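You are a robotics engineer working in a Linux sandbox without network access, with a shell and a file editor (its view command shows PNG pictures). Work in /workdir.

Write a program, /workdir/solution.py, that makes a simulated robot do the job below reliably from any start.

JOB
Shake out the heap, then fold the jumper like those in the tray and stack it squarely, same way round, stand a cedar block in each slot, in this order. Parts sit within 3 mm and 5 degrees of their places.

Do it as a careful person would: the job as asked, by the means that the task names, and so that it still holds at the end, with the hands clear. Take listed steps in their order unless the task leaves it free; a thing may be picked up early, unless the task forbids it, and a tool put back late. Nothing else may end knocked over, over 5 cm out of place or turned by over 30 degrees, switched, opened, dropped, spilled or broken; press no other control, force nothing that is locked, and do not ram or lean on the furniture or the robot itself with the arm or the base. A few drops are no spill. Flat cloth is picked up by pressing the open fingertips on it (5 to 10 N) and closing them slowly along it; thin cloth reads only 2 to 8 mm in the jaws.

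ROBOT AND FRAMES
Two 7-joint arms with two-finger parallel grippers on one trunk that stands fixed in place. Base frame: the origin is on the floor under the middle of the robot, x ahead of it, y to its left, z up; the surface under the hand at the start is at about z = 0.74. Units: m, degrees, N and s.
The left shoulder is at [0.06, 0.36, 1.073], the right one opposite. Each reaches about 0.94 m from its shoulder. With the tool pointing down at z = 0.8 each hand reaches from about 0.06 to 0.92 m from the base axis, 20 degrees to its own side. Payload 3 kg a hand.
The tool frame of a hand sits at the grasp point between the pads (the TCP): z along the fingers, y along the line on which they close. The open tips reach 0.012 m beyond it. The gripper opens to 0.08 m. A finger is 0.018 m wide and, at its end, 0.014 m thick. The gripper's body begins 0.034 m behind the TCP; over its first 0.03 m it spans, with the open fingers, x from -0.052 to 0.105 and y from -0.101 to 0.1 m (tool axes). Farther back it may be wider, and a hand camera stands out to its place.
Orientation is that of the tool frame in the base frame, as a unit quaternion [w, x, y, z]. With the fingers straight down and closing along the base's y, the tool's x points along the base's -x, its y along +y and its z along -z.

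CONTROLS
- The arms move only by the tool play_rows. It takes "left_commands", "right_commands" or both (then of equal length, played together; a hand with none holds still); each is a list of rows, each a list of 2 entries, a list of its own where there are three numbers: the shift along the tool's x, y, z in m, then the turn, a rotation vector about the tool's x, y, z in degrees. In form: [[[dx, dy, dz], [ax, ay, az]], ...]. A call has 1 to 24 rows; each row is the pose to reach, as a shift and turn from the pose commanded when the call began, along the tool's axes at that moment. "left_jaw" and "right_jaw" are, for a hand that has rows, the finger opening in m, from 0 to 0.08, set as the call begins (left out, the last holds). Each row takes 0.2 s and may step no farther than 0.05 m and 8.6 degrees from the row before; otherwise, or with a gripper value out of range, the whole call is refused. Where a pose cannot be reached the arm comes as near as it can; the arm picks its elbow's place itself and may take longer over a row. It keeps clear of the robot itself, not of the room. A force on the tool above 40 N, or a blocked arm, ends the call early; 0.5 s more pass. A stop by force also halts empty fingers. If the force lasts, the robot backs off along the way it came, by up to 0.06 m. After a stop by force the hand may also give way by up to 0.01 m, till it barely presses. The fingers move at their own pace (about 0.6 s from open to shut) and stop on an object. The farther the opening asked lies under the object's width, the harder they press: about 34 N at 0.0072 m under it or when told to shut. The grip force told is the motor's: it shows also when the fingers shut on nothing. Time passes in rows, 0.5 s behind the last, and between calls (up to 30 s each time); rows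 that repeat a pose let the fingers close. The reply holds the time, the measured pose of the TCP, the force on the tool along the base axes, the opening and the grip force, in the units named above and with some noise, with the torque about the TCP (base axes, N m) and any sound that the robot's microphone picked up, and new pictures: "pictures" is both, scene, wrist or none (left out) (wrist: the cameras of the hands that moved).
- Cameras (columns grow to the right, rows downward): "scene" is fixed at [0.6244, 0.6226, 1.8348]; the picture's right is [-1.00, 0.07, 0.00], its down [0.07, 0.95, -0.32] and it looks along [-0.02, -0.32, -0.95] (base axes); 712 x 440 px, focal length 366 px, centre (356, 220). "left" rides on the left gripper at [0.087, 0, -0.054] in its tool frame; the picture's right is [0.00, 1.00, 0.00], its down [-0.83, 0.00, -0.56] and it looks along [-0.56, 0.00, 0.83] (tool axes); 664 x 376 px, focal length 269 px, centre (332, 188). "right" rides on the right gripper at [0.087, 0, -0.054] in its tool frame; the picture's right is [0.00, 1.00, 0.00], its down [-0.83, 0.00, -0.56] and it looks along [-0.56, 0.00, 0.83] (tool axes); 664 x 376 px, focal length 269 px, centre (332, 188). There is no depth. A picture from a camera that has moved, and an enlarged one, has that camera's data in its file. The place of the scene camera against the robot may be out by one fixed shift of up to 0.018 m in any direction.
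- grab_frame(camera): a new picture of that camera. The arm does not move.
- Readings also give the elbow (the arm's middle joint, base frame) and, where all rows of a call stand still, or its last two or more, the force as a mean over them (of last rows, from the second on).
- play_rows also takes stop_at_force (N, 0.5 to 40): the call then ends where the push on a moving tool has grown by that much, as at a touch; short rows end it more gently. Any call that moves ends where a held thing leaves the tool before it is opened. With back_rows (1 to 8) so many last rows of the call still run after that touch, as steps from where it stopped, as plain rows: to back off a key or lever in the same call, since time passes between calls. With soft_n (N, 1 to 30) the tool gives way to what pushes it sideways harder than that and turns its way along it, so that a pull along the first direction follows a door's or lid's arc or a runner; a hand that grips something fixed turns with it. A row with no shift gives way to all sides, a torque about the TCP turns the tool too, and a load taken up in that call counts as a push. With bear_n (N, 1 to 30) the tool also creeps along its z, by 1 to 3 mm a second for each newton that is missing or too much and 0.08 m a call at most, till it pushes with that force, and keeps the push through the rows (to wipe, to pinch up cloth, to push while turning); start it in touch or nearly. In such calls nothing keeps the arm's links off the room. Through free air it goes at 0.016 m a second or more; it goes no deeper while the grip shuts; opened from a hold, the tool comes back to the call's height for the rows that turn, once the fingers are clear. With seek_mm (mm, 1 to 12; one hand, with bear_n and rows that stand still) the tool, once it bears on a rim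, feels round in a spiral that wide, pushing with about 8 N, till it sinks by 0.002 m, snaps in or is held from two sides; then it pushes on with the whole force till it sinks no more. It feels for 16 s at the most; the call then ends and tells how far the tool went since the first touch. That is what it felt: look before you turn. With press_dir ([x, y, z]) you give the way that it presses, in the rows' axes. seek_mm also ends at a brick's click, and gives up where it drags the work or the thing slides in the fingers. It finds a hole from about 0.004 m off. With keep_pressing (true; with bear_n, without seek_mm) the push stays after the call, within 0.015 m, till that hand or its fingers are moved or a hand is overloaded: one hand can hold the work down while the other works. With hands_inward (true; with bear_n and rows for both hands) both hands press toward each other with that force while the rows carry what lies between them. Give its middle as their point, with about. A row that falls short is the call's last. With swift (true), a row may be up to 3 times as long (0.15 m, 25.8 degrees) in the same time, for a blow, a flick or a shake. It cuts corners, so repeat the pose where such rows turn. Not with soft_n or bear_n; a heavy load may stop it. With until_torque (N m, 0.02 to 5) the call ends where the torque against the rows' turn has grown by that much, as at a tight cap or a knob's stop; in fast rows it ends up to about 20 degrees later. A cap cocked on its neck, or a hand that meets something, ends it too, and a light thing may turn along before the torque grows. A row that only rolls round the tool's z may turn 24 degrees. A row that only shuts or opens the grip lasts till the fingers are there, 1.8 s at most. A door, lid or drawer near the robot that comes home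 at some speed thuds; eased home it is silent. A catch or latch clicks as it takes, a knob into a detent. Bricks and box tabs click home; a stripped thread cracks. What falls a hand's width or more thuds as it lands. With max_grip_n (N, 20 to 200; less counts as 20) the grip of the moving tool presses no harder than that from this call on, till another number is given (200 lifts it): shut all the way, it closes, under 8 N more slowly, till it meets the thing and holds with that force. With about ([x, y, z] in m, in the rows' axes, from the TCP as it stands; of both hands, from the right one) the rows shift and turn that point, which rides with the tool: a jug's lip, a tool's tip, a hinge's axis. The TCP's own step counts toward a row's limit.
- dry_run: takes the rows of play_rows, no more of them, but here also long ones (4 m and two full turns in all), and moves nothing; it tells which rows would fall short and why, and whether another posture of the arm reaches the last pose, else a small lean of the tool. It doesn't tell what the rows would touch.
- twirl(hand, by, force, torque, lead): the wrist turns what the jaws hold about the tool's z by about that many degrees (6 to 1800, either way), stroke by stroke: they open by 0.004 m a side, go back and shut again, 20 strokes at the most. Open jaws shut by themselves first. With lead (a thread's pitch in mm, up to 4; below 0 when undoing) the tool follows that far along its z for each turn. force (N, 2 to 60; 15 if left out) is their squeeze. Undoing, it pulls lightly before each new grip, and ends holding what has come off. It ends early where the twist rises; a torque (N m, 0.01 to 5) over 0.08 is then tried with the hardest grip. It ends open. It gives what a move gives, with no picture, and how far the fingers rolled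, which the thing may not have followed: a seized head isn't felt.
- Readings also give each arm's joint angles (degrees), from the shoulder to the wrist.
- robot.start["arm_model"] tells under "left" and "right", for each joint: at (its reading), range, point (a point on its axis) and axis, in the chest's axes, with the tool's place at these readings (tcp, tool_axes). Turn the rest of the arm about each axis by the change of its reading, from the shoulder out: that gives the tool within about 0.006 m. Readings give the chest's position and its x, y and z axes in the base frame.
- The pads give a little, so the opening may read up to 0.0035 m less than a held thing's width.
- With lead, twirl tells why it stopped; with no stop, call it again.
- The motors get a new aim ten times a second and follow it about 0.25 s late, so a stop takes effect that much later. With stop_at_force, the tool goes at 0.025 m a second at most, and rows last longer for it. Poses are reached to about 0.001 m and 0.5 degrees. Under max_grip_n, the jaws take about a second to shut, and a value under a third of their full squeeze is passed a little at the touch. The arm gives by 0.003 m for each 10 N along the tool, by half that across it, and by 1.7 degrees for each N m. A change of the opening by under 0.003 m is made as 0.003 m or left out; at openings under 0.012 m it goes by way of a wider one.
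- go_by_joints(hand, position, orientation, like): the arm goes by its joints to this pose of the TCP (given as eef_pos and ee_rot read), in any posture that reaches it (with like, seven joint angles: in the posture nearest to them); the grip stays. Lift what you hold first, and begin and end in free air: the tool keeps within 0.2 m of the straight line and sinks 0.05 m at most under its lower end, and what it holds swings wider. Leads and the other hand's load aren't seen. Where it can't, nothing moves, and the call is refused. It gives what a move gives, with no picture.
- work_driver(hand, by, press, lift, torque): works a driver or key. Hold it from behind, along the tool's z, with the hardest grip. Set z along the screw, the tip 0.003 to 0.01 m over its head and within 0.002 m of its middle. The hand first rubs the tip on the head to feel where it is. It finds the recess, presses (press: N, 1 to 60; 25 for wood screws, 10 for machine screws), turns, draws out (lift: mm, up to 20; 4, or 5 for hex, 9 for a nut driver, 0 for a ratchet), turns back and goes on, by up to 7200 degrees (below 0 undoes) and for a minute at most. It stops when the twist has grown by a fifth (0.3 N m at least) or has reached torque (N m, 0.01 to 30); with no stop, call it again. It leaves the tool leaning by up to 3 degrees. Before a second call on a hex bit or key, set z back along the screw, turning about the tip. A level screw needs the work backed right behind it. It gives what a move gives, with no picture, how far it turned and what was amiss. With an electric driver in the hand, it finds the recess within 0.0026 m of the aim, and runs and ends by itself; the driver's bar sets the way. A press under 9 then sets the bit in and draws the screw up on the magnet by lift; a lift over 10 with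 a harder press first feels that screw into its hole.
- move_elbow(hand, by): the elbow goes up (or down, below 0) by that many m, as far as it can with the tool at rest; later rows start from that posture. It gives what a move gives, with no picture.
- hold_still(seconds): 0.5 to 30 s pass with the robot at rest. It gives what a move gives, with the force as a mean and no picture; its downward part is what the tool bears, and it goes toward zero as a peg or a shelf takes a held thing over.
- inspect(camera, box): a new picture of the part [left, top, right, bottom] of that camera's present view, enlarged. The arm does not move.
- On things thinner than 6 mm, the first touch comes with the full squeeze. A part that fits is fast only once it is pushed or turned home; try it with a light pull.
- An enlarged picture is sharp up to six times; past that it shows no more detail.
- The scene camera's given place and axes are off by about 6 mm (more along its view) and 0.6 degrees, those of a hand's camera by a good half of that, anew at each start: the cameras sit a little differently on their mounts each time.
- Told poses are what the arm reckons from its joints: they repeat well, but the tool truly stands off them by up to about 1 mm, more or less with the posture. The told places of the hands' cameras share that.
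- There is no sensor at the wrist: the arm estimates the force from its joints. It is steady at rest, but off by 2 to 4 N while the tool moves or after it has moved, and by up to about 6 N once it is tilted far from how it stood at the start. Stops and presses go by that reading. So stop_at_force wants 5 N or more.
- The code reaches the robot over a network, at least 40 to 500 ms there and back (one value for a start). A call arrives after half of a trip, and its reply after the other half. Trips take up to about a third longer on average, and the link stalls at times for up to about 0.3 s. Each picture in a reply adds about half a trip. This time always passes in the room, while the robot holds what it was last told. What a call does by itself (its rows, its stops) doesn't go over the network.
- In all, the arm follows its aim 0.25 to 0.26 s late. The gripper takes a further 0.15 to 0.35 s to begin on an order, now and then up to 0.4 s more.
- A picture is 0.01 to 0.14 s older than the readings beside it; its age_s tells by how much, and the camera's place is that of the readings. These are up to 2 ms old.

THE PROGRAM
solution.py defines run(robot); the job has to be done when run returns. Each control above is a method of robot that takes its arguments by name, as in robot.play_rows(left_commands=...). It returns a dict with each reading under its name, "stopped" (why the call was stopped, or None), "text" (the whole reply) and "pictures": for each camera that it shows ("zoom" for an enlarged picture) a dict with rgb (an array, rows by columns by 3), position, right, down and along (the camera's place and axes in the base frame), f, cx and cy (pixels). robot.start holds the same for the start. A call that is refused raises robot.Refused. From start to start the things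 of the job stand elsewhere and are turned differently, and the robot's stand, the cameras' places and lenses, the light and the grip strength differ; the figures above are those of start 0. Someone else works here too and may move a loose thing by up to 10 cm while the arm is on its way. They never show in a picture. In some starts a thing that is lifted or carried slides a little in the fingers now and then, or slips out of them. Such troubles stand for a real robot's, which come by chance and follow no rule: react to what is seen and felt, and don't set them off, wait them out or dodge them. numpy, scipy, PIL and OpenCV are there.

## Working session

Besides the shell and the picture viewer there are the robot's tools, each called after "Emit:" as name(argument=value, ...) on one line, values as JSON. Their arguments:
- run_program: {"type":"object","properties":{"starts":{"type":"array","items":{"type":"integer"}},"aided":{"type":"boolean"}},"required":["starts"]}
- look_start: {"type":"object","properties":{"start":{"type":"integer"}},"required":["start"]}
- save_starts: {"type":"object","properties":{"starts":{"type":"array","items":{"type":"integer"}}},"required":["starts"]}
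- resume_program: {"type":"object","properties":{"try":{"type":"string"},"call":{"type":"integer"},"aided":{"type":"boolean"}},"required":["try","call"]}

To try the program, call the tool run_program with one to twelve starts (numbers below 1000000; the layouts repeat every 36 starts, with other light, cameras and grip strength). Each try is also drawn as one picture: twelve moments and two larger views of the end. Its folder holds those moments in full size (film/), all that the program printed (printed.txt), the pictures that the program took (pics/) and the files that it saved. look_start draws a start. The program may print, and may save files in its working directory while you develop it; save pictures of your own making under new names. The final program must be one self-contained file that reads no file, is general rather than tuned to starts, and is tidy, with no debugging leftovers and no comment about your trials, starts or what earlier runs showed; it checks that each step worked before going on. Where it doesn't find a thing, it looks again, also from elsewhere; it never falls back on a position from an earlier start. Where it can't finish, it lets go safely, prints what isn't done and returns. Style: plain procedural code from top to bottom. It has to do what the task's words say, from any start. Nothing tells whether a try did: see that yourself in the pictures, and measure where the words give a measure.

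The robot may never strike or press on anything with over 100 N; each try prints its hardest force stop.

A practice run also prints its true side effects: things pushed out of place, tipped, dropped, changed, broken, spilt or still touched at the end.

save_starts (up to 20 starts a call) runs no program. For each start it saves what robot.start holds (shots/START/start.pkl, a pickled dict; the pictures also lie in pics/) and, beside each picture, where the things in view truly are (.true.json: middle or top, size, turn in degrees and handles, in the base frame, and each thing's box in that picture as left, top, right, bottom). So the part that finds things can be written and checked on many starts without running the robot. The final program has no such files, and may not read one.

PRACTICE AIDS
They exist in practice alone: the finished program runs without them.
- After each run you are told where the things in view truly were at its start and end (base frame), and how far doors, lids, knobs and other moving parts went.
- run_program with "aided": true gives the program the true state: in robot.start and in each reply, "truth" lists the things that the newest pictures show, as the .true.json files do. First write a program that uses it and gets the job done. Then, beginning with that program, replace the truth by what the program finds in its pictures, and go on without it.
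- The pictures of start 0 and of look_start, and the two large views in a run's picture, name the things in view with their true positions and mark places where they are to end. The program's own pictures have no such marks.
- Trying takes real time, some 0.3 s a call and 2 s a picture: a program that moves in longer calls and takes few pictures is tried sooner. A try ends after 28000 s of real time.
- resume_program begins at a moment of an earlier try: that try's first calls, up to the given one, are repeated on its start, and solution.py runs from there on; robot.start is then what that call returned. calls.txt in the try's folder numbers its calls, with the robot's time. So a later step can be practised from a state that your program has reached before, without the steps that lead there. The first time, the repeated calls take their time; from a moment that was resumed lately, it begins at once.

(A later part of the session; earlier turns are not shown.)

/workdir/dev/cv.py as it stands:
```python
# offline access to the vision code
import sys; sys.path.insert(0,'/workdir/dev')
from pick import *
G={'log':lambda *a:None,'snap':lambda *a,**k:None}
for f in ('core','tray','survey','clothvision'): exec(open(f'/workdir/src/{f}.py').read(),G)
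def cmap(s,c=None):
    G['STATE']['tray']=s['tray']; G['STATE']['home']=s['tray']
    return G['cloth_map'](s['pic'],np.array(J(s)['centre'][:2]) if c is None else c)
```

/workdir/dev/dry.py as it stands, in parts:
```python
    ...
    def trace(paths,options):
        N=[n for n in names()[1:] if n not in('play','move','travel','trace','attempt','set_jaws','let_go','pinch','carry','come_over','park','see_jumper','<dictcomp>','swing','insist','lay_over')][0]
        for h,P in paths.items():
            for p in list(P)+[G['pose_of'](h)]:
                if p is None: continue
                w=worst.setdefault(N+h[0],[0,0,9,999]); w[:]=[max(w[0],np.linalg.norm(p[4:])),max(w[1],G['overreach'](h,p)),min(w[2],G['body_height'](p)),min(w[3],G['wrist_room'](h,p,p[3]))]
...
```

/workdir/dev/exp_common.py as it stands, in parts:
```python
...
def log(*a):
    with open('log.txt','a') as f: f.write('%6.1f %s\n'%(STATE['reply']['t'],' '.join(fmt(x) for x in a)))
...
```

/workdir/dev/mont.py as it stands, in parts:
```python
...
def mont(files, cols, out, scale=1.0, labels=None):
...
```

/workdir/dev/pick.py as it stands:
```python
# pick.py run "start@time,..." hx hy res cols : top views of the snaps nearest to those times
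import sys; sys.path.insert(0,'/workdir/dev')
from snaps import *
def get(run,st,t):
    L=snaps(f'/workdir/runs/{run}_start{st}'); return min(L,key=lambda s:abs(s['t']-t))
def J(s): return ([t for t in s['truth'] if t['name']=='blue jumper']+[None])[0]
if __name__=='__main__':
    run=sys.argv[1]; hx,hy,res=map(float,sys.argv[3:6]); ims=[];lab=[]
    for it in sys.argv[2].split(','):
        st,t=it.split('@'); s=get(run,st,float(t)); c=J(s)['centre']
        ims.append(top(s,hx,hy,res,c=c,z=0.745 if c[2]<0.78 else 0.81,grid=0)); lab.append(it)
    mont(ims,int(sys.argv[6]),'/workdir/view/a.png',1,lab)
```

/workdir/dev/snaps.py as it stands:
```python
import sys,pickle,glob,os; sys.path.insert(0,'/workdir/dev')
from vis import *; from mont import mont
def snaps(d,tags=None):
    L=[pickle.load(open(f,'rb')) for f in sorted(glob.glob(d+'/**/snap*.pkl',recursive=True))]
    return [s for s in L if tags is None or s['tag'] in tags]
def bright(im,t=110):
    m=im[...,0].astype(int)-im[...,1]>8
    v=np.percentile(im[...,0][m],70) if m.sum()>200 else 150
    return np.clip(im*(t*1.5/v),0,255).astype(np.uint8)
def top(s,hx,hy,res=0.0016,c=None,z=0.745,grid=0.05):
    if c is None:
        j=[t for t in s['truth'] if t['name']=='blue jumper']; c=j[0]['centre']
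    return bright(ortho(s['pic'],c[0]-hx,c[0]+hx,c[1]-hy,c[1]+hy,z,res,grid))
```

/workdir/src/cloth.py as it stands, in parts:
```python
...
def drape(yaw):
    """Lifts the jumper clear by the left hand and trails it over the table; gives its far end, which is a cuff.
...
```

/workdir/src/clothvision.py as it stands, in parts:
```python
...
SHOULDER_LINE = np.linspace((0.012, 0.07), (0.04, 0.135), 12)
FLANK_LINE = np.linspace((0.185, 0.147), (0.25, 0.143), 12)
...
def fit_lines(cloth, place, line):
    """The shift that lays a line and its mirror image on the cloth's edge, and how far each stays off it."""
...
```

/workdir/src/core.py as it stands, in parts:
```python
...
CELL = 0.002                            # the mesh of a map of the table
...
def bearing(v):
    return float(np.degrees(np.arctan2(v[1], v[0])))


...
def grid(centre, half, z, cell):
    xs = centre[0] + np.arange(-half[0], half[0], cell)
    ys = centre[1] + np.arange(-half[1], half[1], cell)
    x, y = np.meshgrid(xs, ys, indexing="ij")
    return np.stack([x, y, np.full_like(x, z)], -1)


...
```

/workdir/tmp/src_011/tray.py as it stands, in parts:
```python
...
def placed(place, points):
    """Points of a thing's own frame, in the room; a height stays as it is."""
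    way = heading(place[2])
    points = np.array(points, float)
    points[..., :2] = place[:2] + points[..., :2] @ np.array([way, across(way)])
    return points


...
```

View /workdir/view/a.png

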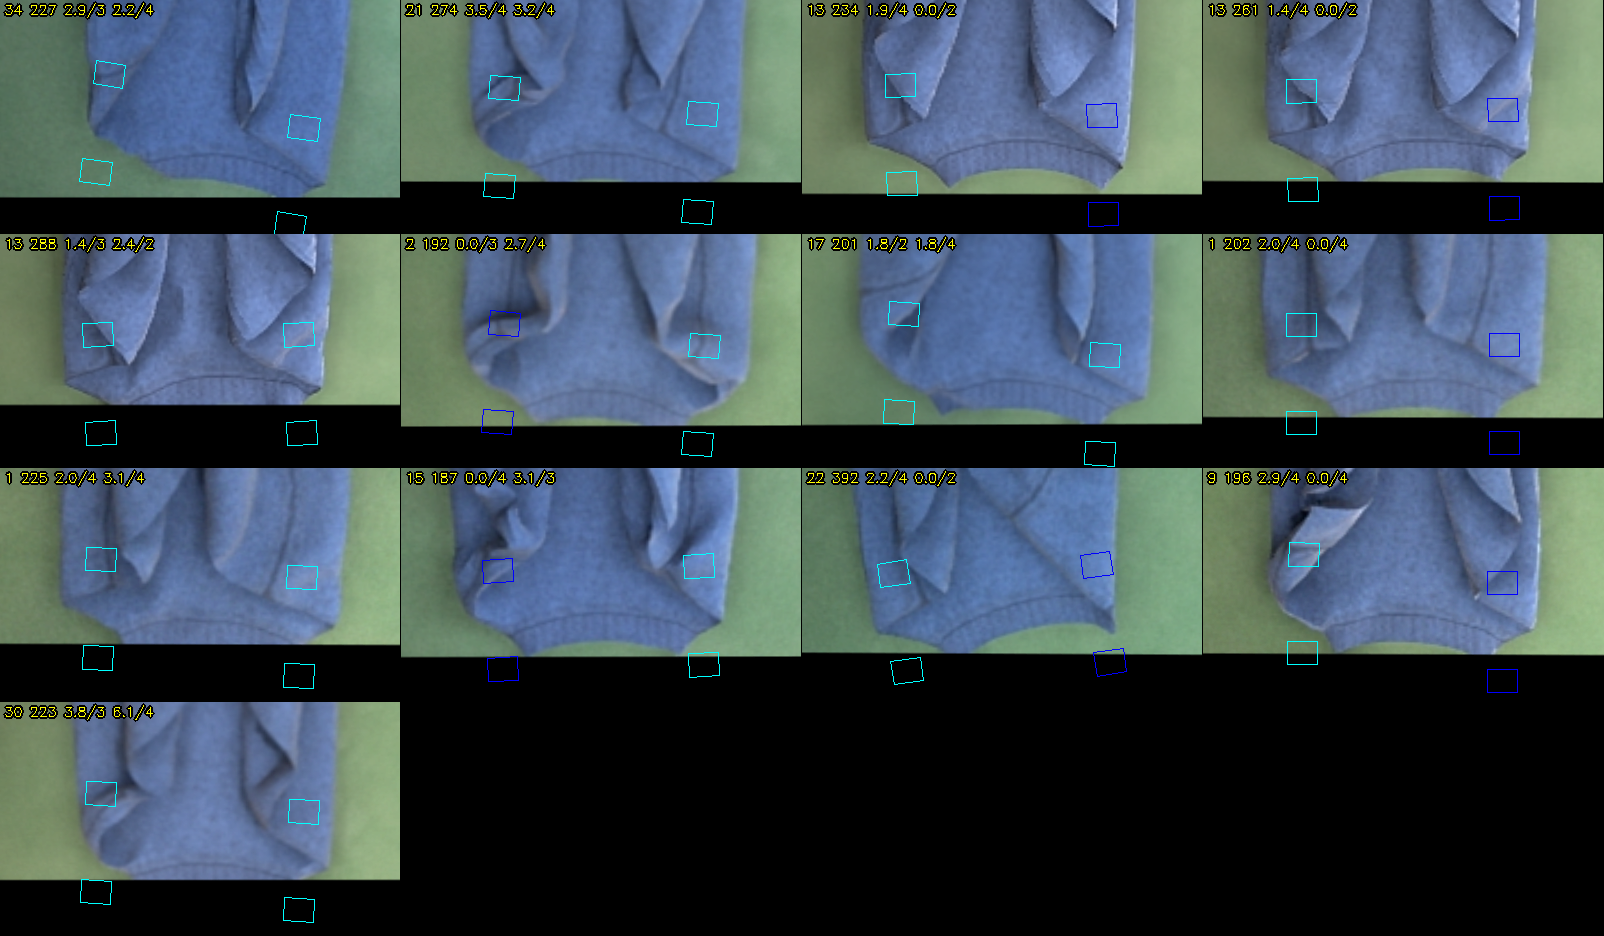

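```bash
cd /workdir && cat src/clothvision.py; cat > tmp/t12.py <<'E'
import sys; sys.path.insert(0,'/workdir/dev')
from cv import *
import re,cv2
run=sys.argv[1]; ims=[];lab=[]
for st in sys.argv[2].split(','):
    L=snaps(f'/workdir/runs/{run}_start{st}')
    l=[l for l in open(f'/workdir/runs/{run}_start{st}/log.txt') if ' flat ' in l][-1]
    t=float(l.split()[0]); place=np.array(eval(re.findall(r'\[.*?\]',l)[0]))
    s=min(L,key=lambda s:abs(s['t']-t)); c=G['placed'](place,(0.175,0)); res=0.0011; hx,hy=0.21,0.2
    im=top(s,hx,hy,res,c=c,z=0.743,grid=0).copy()
    px=lambda P:np.array([[(c[1]+hy-v[1])/res,(c[0]+hx-v[0])/res] for v in G['placed'](place,P)]).astype(np.int32)
    for v in(-0.085,0,0.085): cv2.polylines(im,[px([(0,v),(0.353,v)])],False,(255,255,0),1)
    for sg in(-1,1): cv2.polylines(im,[px([(u,sg*v) for u,v in G['OUTLINE']])],False,(0,0,255),1) if 'OUTLINE' in G else 0
    ims.append(im); lab.append(f"{st} {t:.0f}")
mont(ims,5,'/workdir/view/a.png',1,lab)
E
python3 tmp/t12.py 013 34,21,13,2,17,1,15,22,9,30
```

```text
# ---------------------------------------------------------------- seeing the jumper
# The jumper's own x runs from its collar to its hem. A map is a grid of points and a mask.

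LENGTH = 0.353
SHOULDER_LINE = np.linspace((0.012, 0.07), (0.04, 0.135), 12)
FLANK_LINE = np.linspace((0.185, 0.147), (0.25, 0.143), 12)


def cloth_map(picture, centre, half=(0.3, 0.5)):
    """The largest blue patch on the table, outside the tray."""
    points = grid(centre, half, TABLE + 0.004, CELL)
    blue = (sample(picture, is_blue(picture), points) > 0.5) & (points[..., 0] < STATE["home"][0] + 0.58)
    blue &= (abs(own(STATE["tray"], points)) > TRAY_HALF + 0.01).any(-1)
    labels = ndimage.label(ndimage.binary_closing(ndimage.binary_opening(blue), iterations=2))[0]
    sizes = np.bincount(labels.ravel(), minlength=2)[1:]
    if sizes.max() * CELL ** 2 < 0.006:
        raise Trouble("the jumper is not to be seen")
    return points[..., :2], labels == np.argmax(sizes) + 1


def covered(cloth):
    return cloth[0][cloth[1]]


def cloth_tip(cloth, way):
    """The narrow end that sticks out most this way: a point just inside it, and where it points."""
    points, mask = cloth
    inside = ndimage.distance_transform_edt(mask) * CELL
    radius = min(0.03, 0.8 * inside.max())
    reached = ndimage.distance_transform_edt(inside < radius) * CELL <= radius
    depth = np.zeros(mask.shape)
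    for k in range(200):
        depth += CELL * (mask & ~reached)
        shape = cv2.getStructuringElement((cv2.MORPH_CROSS, cv2.MORPH_RECT)[k % 2], (3, 3))
        reached = (cv2.dilate(reached.astype(np.uint8), shape) > 0) & mask
    labels, count = ndimage.label(depth > 0, np.ones((3, 3)))
    ends = []
    for k in range(1, count + 1):
        part, deep = points[labels == k], depth[labels == k]
        end = part[deep > deep.max() - 0.022].mean(0)
        ends.append((end @ way + 3 * min(deep.max(), 0.03), end))
    if not ends:
        raise Trouble("no end of the jumper sticks out")
    end = max(ends, key=lambda scored: scored[0])[1]
    return end, unit(end - points[mask & (np.linalg.norm(points - end, axis=-1) < 0.07)].mean(0))


def hem_corners(cloth):
    """The corners of the edge that lies nearest to the robot, for each hand."""
    points = covered(cloth)
    points = points[abs(points[:, 1] - points[:, 1].mean()) < 0.17]
    points = points[points[:, 0] < points[:, 0].min() + 0.07]
    return {hand: points[np.argmax(SIDE[hand] * points[:, 1] - points[:, 0])] for hand in HANDS}


def far_fold(cloth, place):
    """The place of the doubled jumper's fold, which is its far edge between the sleeves."""
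    points = own(place, covered(cloth))
    vs = np.linspace(-0.08, 0.08, 17)
    us = [np.max(points[abs(points[:, 1] - v) < 0.003, 0], initial=0.0) for v in vs]
    slope, distance = np.polyfit(vs, us, 1)
    return np.r_[placed(place, (distance, 0.0)), place[2] - np.degrees(np.arctan(slope))]


def fit_lines(cloth, place, line):
    """The shift that lays a line and its mirror image on the cloth's edge, and how far each stays off it."""
    points, mask = cloth
    distance = (ndimage.distance_transform_edt(~mask) - ndimage.distance_transform_edt(mask)) * CELL
    shifts = grid((0.0, 0.0), (0.03, 0.025), 0.0, 0.001).reshape(-1, 1, 1, 3)[..., :2]
    cells = (placed(place, np.array([line, line * [1, -1]]) + shifts) - points[0, 0]) / CELL
    errors = abs(ndimage.map_coordinates(distance, np.moveaxis(cells, -1, 0), order=1, mode="nearest"))
    best = np.argmin((errors ** 2).mean((1, 2)) + shifts[:, 0, 0] ** 2 @ [0.005, 0.12])
    return shifts[best, 0, 0], errors[best].mean(-1)


def fit_body(cloth, guess):
    """The place of the flat jumper near a guess, and how far its shoulders and its flanks are off the cloth's edge."""
    collar, shoulders = fit_lines(cloth, guess, SHOULDER_LINE)
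    waist, flanks = fit_lines(cloth, guess, FLANK_LINE)
    turn = guess[2] + bearing((FLANK_LINE[:, 0].mean(), waist[1] - collar[1]))
    return np.r_[placed(guess, collar), turn], shoulders, flanks


def front_seam(picture, collar, z, reach):
    """How clearly the deep seam of the collar's front shows near a place, and how far from that place."""
    grey = np.log(picture["rgb"].astype(np.float32).sum(-1) + 10.0)
    shades = sample(picture, grey, placed(collar, grid((0.03, 0.0), (0.08, 0.1), z, 0.0005)))
    shades = ndimage.gaussian_filter(shades, 1.0)
    shifts = grid((0.0, 0.0), (reach, reach), 0.0, 0.001).reshape(-1, 3)[:, :2]
    found = []
    for radius in np.arange(0.034, 0.066, 0.004):
        rays = heading(np.linspace(-2.2, 2.2, 45) / radius).T[:, None]
        bows = rays * (radius + np.array([[-0.0025], [0.0], [0.0025]])) + [0.055 - radius, 0.0]
        rows, columns = np.moveaxis(np.rint((bows + shifts[:, None, None] + [0.05, 0.1]) / 0.0005).astype(int), -1, 0)
        inner, seam, outer = np.moveaxis(shades[rows, columns], -1, 0)
        dips = np.percentile(np.minimum(inner, outer) - seam, 35, axis=1)
        found.append((dips.max(), shifts[np.argmax(dips)]))
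    return max(found, key=lambda bow: bow[0])


def edge_at(cloth, place, side, u):
    """How far the cloth reaches to one side of a place's middle line, at this distance along it."""
    points = own(place, covered(cloth))
    return np.max(side * points[abs(points[:, 0] - u) < 0.008, 1], initial=0.0)


def near_edge(cloth, place, v):
    """Where along a place the cloth begins, at this distance from its middle line."""
    points = own(place, covered(cloth))
    return np.min(points[abs(points[:, 1] - v) < 0.008, 0], initial=points[:, 0].max())


def middle_line(cloth, turn):
    """The place of the near end of the folded cloth's middle line, and the cloth's length."""
    place = np.r_[covered(cloth).mean(0), turn]
    points = own(place, covered(cloth))
    low, high = np.percentile(points[:, 0], [0.2, 99.8])
    near, far = (points[abs(points[:, 0] - low - share * (high - low)) < 0.04].mean(0) for share in (0.25, 0.78))
    way = unit(far - near)
    return np.r_[placed(place, near + way * (low - near[0])), turn + bearing(way)], high - low


def widths(cloth, place, length):
    """The widths of the folded cloth along its middle line."""
    return np.array([edge_at(cloth, place, 1.0, u) + edge_at(cloth, place, -1.0, u)
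                     for u in np.arange(0.045, length - 0.02, 0.015)])
```

View /workdir/view/a.png

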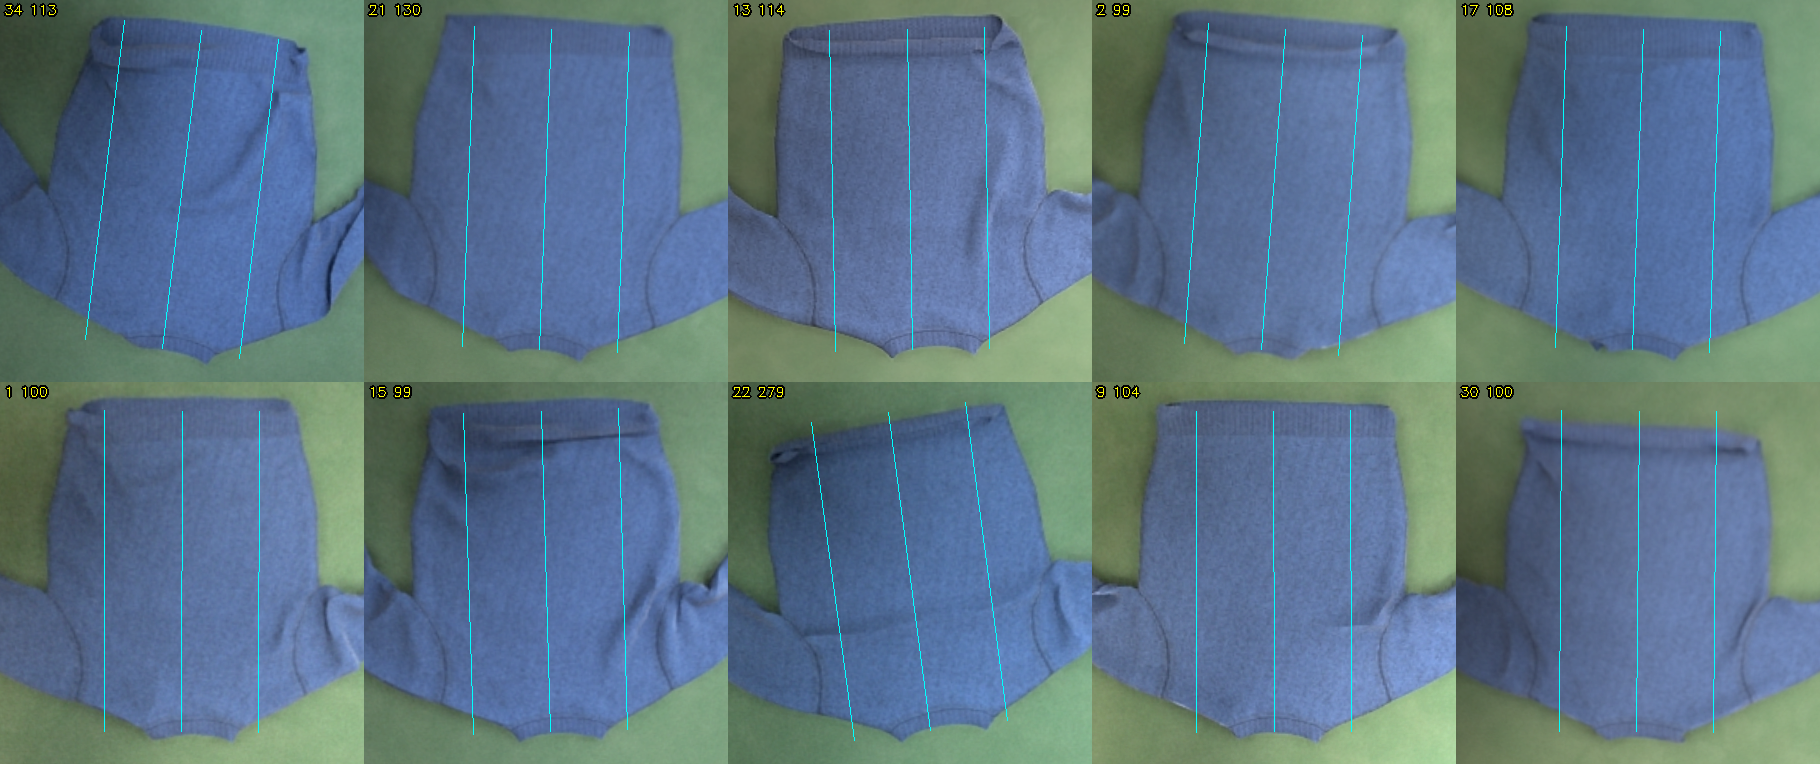

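```bash
cd /workdir && cat > tmp/t13.py <<'E'
import sys; sys.path.insert(0,'/workdir/dev')
from pick import *
run=sys.argv[1]; cols=int(sys.argv[3]); ims=[];lab=[]; first=len(sys.argv)>4
for st in sys.argv[2].split(','):
    L=snaps(f'/workdir/runs/{run}_start{st}')
    k=([i for i,s in enumerate(L) if s['tag']=='shake_out']+[len(L)])[0]
    S=[s for s in L[:k] if s['tag'] in('see_jumper','drape')]
    if first: S=[s for s in S if s['tag']=='drape'][:1]+[S[i+1] for i,s in enumerate(S) if s['tag']=='drape'][:1]
    else: S=S[2:]
    for s in S:
        c=np.array(J(s)['centre'])
        if s['tag']=='drape': c=c-[0,0.1,0]
        ims.append(top(s,0.26,0.36,0.0024,c=c,z=0.745,grid=0)); lab.append(f"{st} {s['tag'][:5]} {s['t']:.0f}")
mont(ims,cols,'/workdir/view/a.png',1,lab)
E
python3 tmp/t13.py 013 0,28,22 6
```

```text
(no output)
```

View /workdir/view/a.png

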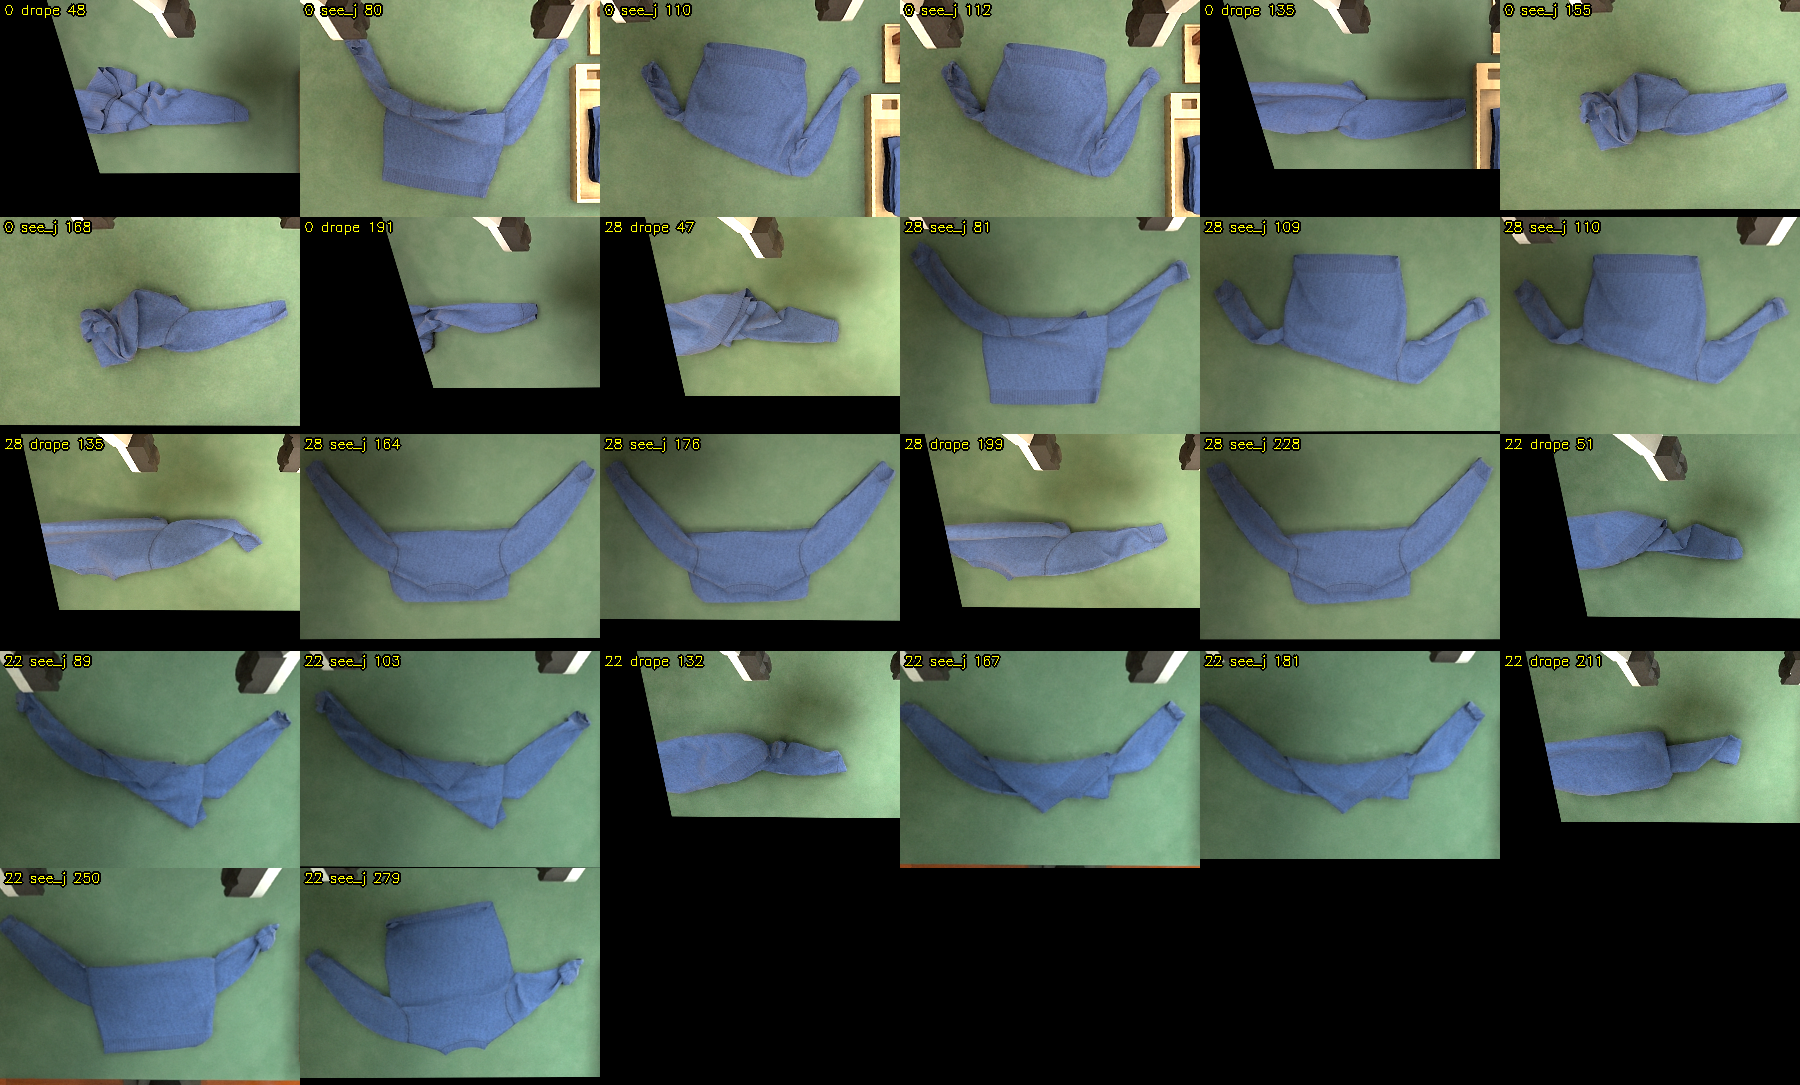

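```bash
cd /workdir && python3 tmp/t13.py 013 0,28,22,34,21,13,2,17,1,15,9,30 6 first; for s in 0 28 22 34 21 13 2 17 1 15 9 30; do python3 - <<E
import re
L=open('runs/013_start$s/trace.txt').read().split('\n')
def y(l,h): 
    m=re.search(r'\| %s (\[.*?\])'%h,l); return eval(m.group(1))[3]
a=[l for l in L if 'pinch<take_end' in l and 'set_jaws' in l][0]; b=[l for l in L if 'move<drape' in l][0:3]
c=[l for l in L if 'set_jaws<pinch<insist' in l][0]; d=[l for l in L if 'move<shake_and_lay' in l][2]
G=open('runs/013_start$s/log.txt').read()
e=re.search(r' end \[.*?\] ([-\d.]+)',G).group(1); f=re.search(r'far end \[.*?\] ([-\d.]+)',G).group(1)
print($s,'way',e,'grip',y(a,'l'),'drape',y(b[-1],'l'),'lay',y(d,'l'),'| way',f,'grip',y(c,'r'),'lay',y(d,'r'), re.search(r'\{drape.*?flap',G).group(0))
E
done
```

```text
0 way -114.2005 grip 66 drape -25 lay 0 | way -102.0129 grip -12 lay 0 {drape: -25, untwist: 0, flap
28 way -88.3880 grip 76 drape -40 lay -15 | way -96.1189 grip -6 lay 0 {drape: -25, untwist: 0, flap
22 way -111.1347 grip 69 drape -45 lay 0 | way -102.4727 grip 168 lay 80 {drape: -45, untwist: 80, flap
34 way -103.6216 grip 76 drape -45 lay 0 | way -83.3473 grip 187 lay 80 {drape: -45, untwist: 80, flap
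21 way -81.9340 grip 68 drape -55 lay -30 | way -85.9765 grip 184 lay 80 {drape: -25, untwist: 80, flap
13 way -112.3074 grip 68 drape -25 lay 0 | way -97.8829 grip 172 lay 80 {drape: -25, untwist: 80, flap
2 way -81.5975 grip 83 drape -60 lay -15 | way -108.4220 grip -18 lay 0 {drape: -45, untwist: 0, flap
17 way -86.5676 grip 48 drape -70 lay -45 | way -83.1775 grip 187 lay 80 {drape: -25, untwist: 80, flap
1 way -103.8112 grip 76 drape 0 lay 0 | way -104.4955 grip 166 lay 80 {drape: 0, untwist: 80, flap
15 way -87.8511 grip 92 drape -45 lay 0 | way -94.5391 grip -5 lay 0 {drape: -45, untwist: 0, flap
9 way -89.9677 grip 90 drape 0 lay 0 | way -108.2602 grip 162 lay 80 {drape: 0, untwist: 80, flap
30 way -110.8380 grip 69 drape -26 lay 0 | way -90.3457 grip 0 lay 0 {drape: -25, untwist: 0, flapTraceback (most recent call last):
  File "/workdir/tmp/t13.py", line 8, in <module>
    if first: S=[s for s in S if s['tag']=='drape'][:1]+[S[i+1] for i,s in enumerate(S) if s['tag']=='drape'][:1]
                                                         ~^^^^^
IndexError: list index out of range
```

View /workdir/view/a.png

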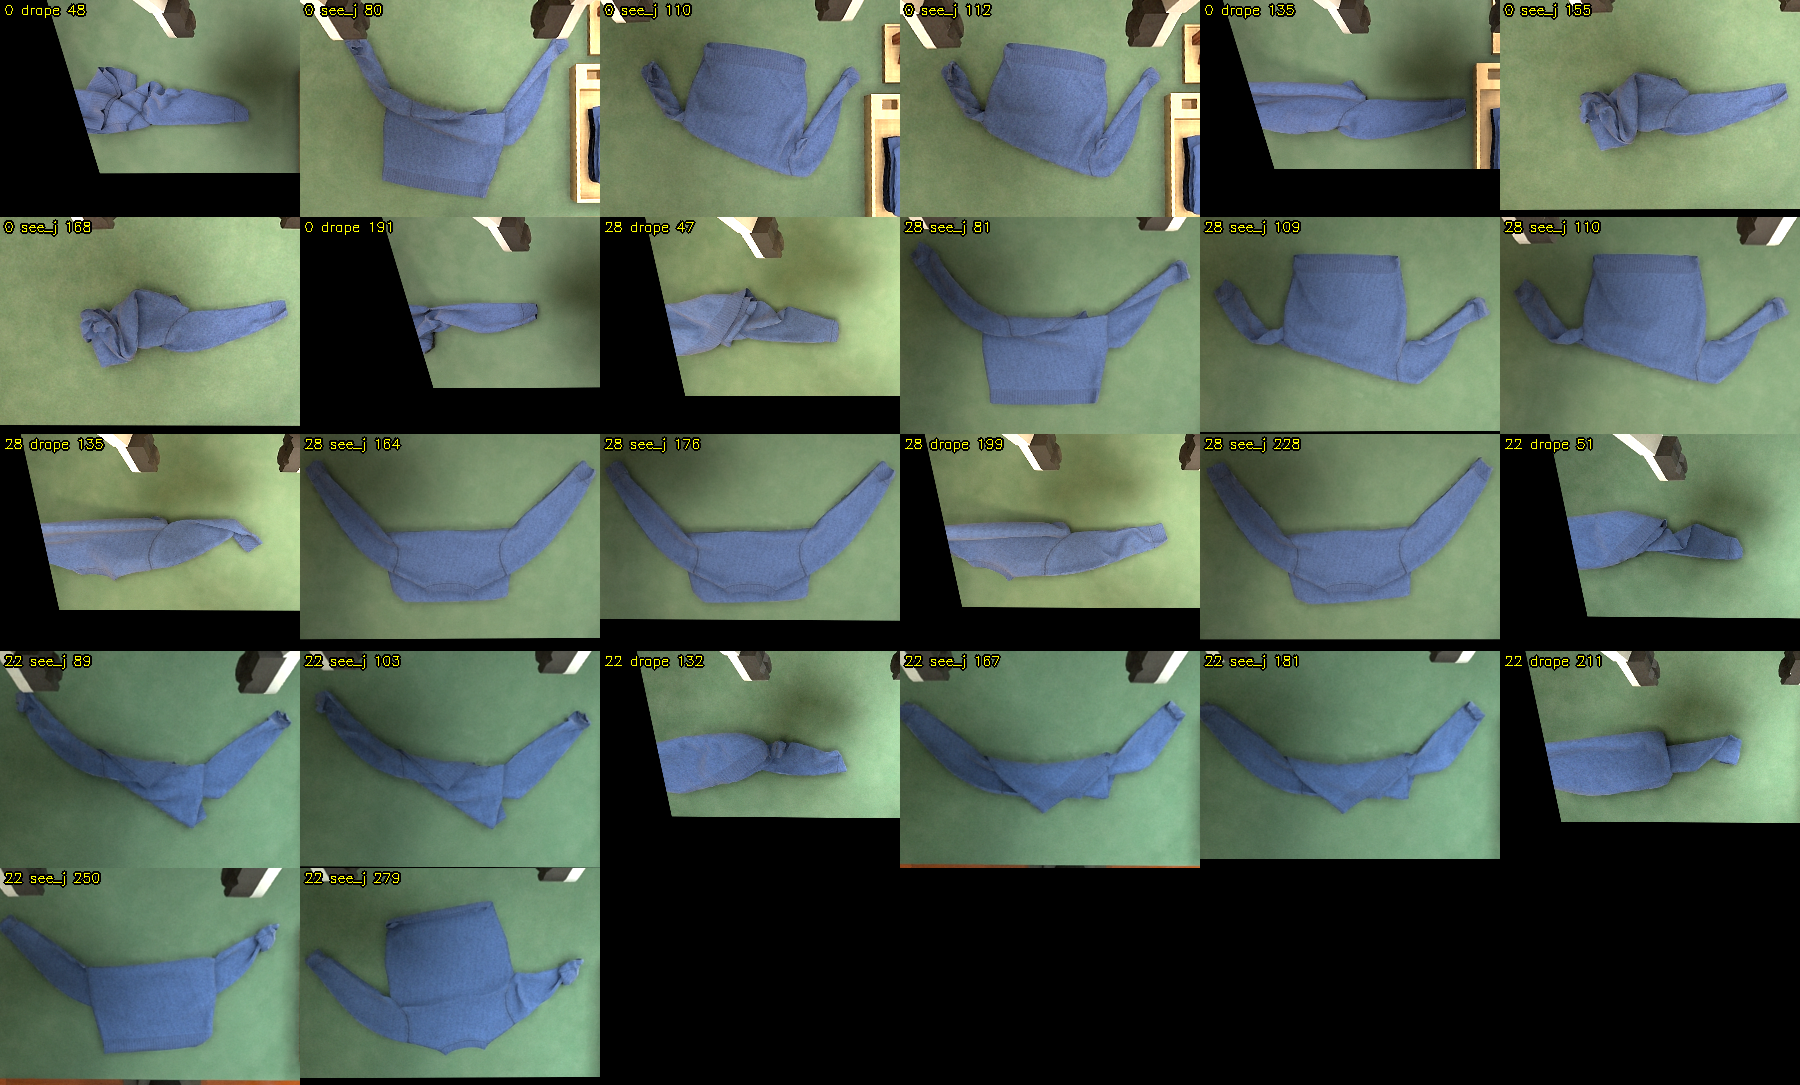

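```bash
cd /workdir && sed -i "s/    if first: S=.*/    if first: i=[s['tag'] for s in S].index('drape'); S=S[i:i+2]/" tmp/t13.py && python3 tmp/t13.py 013 0,28,22,34,21,13,2,17,1,15,9,30 6 first
```

```text
(no output)
```

View /workdir/view/a.png

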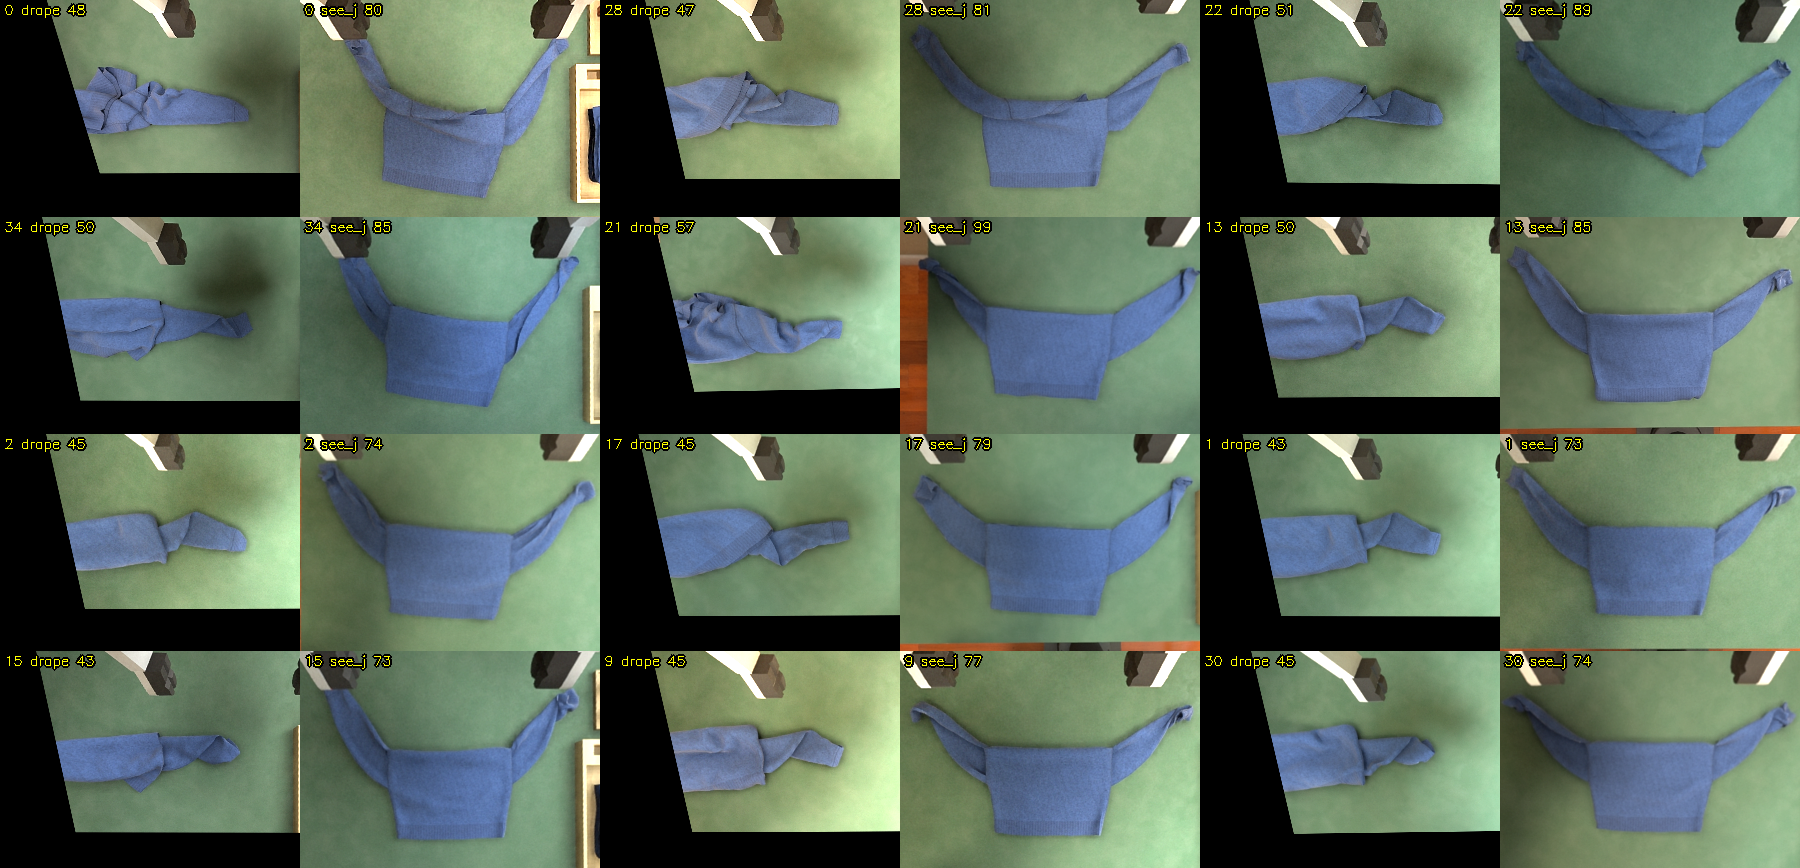

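```bash
cd /workdir && cp -r src tmp/src_013 && python3 - <<'E'
p='src/clothvision.py'; s=open(p).read()
a=s.index('def fit_lines'); b=s.index('def front_seam')
s=s[:a]+'''def fit_lines(cloth, place, line, turns):
    """The place at which a line and its mirror image lie on the cloth's edge, and how far each stays off it."""
    points, mask = cloth
    distance = (ndimage.distance_transform_edt(~mask) - ndimage.distance_transform_edt(mask)) * CELL
    shifts = grid((0.0, 0.0), (0.035, 0.035), 0.0, 0.001).reshape(-1, 3)[:, :2]
    fits = []
    for turn in turns:
        lines = placed((0.0, 0.0, turn), np.array([line, line * [1, -1]]))
        cells = (placed(place, lines + shifts[:, None, None]) - points[0, 0]) / CELL
        errors = abs(ndimage.map_coordinates(distance, np.moveaxis(cells, -1, 0), order=1, mode="nearest"))
        costs = (errors ** 2).mean((1, 2)) + shifts ** 2 @ [0.002, 0.002] + (0.0001 * turn) ** 2
        fits.append((costs.min(), placed(place, shifts[np.argmin(costs)]), errors[np.argmin(costs)].mean(-1)))
    return min(fits, key=lambda fit: fit[0])[1:]


def fit_body(cloth, guess):
    """The place of the flat jumper near a guess, and how far its shoulders and its flanks are off the cloth's edge."""
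    collar, shoulders = fit_lines(cloth, guess, SHOULDER_LINE, range(-8, 9, 2))
    waist, flanks = fit_lines(cloth, guess, FLANK_LINE, [0])
    way = placed(np.r_[waist, guess[2]], (FLANK_LINE[:, 0].mean(), 0.0)) - collar
    return np.r_[collar, bearing(way)], shoulders, flanks


'''+s[b:]
s=s.replace('SHOULDER_LINE = np.linspace((0.012, 0.07), (0.04, 0.135), 12)','SHOULDER_LINE = np.linspace((0.008, 0.06), (0.04, 0.135), 12)')
open(p,'w').write(s)
E
grep -n "def placed" -A8 src/tray.py; cat > tmp/t14.py <<'E'
import sys; sys.path.insert(0,'/workdir/dev')
from cv import *
import re,glob
for d in sorted(glob.glob('/workdir/runs/013_start*')):
    L=snaps(d); T=open(d+'/log.txt').read().split('\n')
    for i,l in enumerate(T):
        if ' hem ' in l and 'trouble' not in l:
            t=float(l.split()[0]); A=re.findall(r'\[[-\d., ]*?\]',l); hem=np.array(eval(A[0])); fold=np.array(eval(A[1]))
            s=min(L,key=lambda s:abs(s['t']-t)); c=cmap(s); P=G['own'](fold,G['covered'](c))
            r=[[round(-1000*np.min(P[abs(P[:,1]-sg*v)<0.004,0],initial=0)) for v in(0.17,0.19)] for sg in(1,-1)]
            us=[round(1000*np.max(P[abs(P[:,1]-v)<0.003,0],initial=-1)) for v in(0.13,0.11,0.08,0,-0.08,-0.11,-0.13)]
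            depth=np.linalg.norm(fold[:2]-hem[:2]); guess=np.r_[G['placed'](hem,(depth-0.136,0)),(hem[2]+fold[2])/2]
            print(d[-7:],t,'roots',r,us,round(depth,3),end=' ')
            f=[x for x in T[i:i+4] if ' flat ' in x]
            if f:
                s=min(L,key=lambda s:abs(s['t']-float(f[0].split()[0]))); old=np.array(eval(re.findall(r'\[.*?\]',f[0])[0]))
                pl,sh,fl=G['fit_body'](cmap(s),guess); j=J(s); k=[k for k in j if 'top' in k and 'foot' not in k][0]
                print('new',np.round(1000*G['own'](pl,np.array(j[k][:2]))),'old',np.round(1000*G['own'](old,np.array(j[k][:2]))),np.round(1000*sh),np.round(1000*fl),round(pl[2]-old[2],1),end='')
            print()
E
python3 tmp/t14.py; grep -h "pinch {left.*right" runs/013_start{17,1,30}/log.txt | cut -c1-130; python3 - <<'E'
import sys; sys.path.insert(0,'/workdir/dev')
from cv import *
for st in (34,21,13,17,1,30):
    L=snaps(f'/workdir/runs/013_start{st}'); a=[s for s in L if s['tag']=='see_jumper'][-1]; b=[s for s in L if s['tag']=='end'][0]
    print(st,[(J(s)['size'],J(s)['foot_top_z']) for s in (a,b)])
print(J(b))
E
```

```text
11:def placed(place, points):
12-    """Points of a thing's own frame, in the room; a height stays as it is."""
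13-    way = heading(place[2])
14-    points = np.array(points, float)
15-    points[..., :2] = place[:2] + points[..., :2] @ np.array([way, across(way)])
16-    return points
17-
18-
19-def own(place, points):
_start0 80.1 roots [[0, 0], [61, 32]] [25, 18, 6, -3, 10, 4, 15] 0.194   90.8 pinch {left: [-0.0001, 0.0001, 0.0026], right: [0.0011, 0.0013, 0.0023]} [0.0026, 0.0028]
 201.3 pinch {left: [0.0009, -0.0035, 0.0026], right: [0.0012, 0.0026, 0.0039]} [0.0018, 0.0018]
 237.9 pinch {left: [0.0008, -0.0045, 0.0088], right: [0.0017, 0.0042, 0.0084]} [0.008, 0.008]
  84.6 pinch {left: [0.0005, -0.001, 0.0019], right: [0.0011, 0.0005, 0.0032]} [0.0027, 0.0025]
 202.2 pinch {left: [-0.0002, -0.003, 0.0042], right: [0.0016, 0.0032, 0.0045]} [0.002, 0.0]
 225.2 pinch {left: [-0.0002, -0.0034, 0.0038], right: [0.0004, 0.0037, 0.0044]} [0.002, 0.0031]
 258.3 pinch {left: [0.0003, -0.0034, 0.01], right: [0.0005, 0.0053, 0.0089]} [0.008, 0.0055]
  86.0 pinch {left: [0.0004, -0.0003, 0.0025], right: [0.001, 0.0006, 0.0025]} [0.0038, 0.0026]
 223.0 pinch {left: [0.0012, -0.0029, 0.0027], right: [0.0009, 0.0025, 0.0037]} [0.0038, 0.0061]
 276.0 pinch {left: [-0.0, -0.0042, 0.0102], right: [0.0021, 0.0036, 0.0117]} [0.0074, 0.0106]Traceback (most recent call last):
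  File "/workdir/tmp/t14.py", line 18, in <module>
    print('new',np.round(1000*G['own'](pl,np.array(j[k][:2]))),'old',np.round(1000*G['own'](old,np.array(j[k][:2]))),np.round(1000*sh),np.round(1000*fl),round(pl[2]-old[2],1),end='')
                                                   ~~~~^^^^
TypeError: 'float' object is not subscriptable
Traceback (most recent call last):
  File "<stdin>", line 5, in <module>
KeyError: 'size'
```

```bash
cd /workdir && python3 - <<'E'
import sys; sys.path.insert(0,'/workdir/dev')
from cv import *
for st in (34,21,13,17,1,30):
    L=snaps(f'/workdir/runs/013_start{st}'); a=[s for s in L if s['tag']=='see_jumper'][-1]; b=[s for s in L if s['tag']=='end'][0]
    print(st,[[J(s)[k] for k in J(s) if 'top' in k][0] for s in (a,b)])
print(J(b))
E
sed -i "s/k=\[k for k in j if 'top' in k and 'foot' not in k\]\[0\]/k=[k for k in j if isinstance(j[k],list) and len(j[k])==3 and k!='centre'][0]/" tmp/t14.py; python3 tmp/t14.py
```

```text
34 [0.795, 0.842]
21 [0.79, 0.837]
13 [0.791, 0.843]
17 [0.784, 0.837]
1 [0.79, 0.844]
30 [0.786, 0.842]
{'name': 'blue jumper', 'centre': [0.382, -0.413, 0.814], 'corners': [[0.313, -0.327, 0.815], [0.316, -0.498, 0.823], [0.497, -0.492, 0.809], [0.483, -0.318, 0.809]], 'top_z': 0.842, 'own_corners': [[0.48, -0.43, 0.805], [0.404, -0.361, 0.816], [0.418, -0.469, 0.814], [0.421, -0.374, 0.819]], 'lies_open': 0.24, 'neck': [0.459, -0.412, 0.809]}
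_start0 80.1 roots [[0, 0], [61, 32]] [25, 18, 6, -3, 10, 4, 15] 0.194 new [121. -51.] old [129. -51.] [34. 23.] [3. 3.] 4.6
_start1 73.2 roots [[92, 82], [83, 69]] [0, 0, 0, 0, -1, -3, -3] 0.209 new [0. 6.] old [-0. -8.] [1. 2.] [2. 2.] 3.2
start13 85.0 roots [[80, 66], [84, 71]] [3, 3, 0, -1, -1, 1, 2] 0.201 new [7. 2.] old [  9. -20.] [1. 3.] [2. 2.] 5.3
start15 73.0 roots [[77, 60], [71, 56]] [8, 7, 3, -2, 3, 3, 3] 0.209 new [4. 1.] old [  3. -11.] [1. 2.] [2. 3.] 2.7
start17 79.4 roots [[92, 81], [98, 85]] [4, 3, 0, 1, -2, 0, 1] 0.202 new [0. 2.] old [ 0. -2.] [1. 1.] [2. 1.] 0.6
_start2 73.9 roots [[86, 72], [86, 72]] [0, 0, 1, -2, 2, 3, 5] 0.207 new [0. 6.] old [-0. -8.] [1. 1.] [2. 1.] 3.2
start21 98.6 roots [[70, 50], [94, 83]] [5, 4, 2, 0, 2, 4, 6] 0.201 new [3. 8.] old [2. 2.] [1. 1.] [2. 2.] 1.4
start22 89.2 roots [[33, 12], [27, 12]] [27, 21, 12, -14, 9, 23, 33] 0.128 
start22 167.3 roots [[51, 38], [53, 30]] [16, 12, 5, -3, 5, 8, 13] 0.071 
start22 250.4 roots [[74, 60], [86, 78]] [5, 3, 2, 0, 1, 2, 2] 0.199 new [ 9. -3.] old [  9. -14.] [1. 2.] [3. 3.] 2.8
start28 81.3 roots [[21, 11], [72, 70]] [19, 10, 2, -2, 7, 3, 4] 0.202 new [137. -47.] old [143. -51.] [53. 23.] [3. 1.] 2.6
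start28 163.7 roots [[83, 71], [86, 73]] [-2, -2, 0, 0, 1, 2, 2] 0.157 
start28 228.0 roots [[82, 69], [86, 75]] [-2, -1, 0, 0, 0, 1, 4] 0.156 
start30 74.3 roots [[88, 76], [76, 63]] [1, 1, 2, -1, 1, 1, 2] 0.208 new [-9.  3.] old [-9. -2.] [1. 2.] [2. 2.] 2.0
start34 84.8 roots [[73, 54], [66, 33]] [9, 8, 4, -1, 2, 4, 7] 0.2 new [-1.  3.] old [-2. -9.] [1. 1.] [1. 1.] 3.5
_start9 76.6 roots [[76, 65], [76, 64]] [4, 2, 2, -1, 1, 4, 2] 0.204 new [4. 1.] old [ 4. -3.] [1. 1.] [1. 2.] 0.9
```

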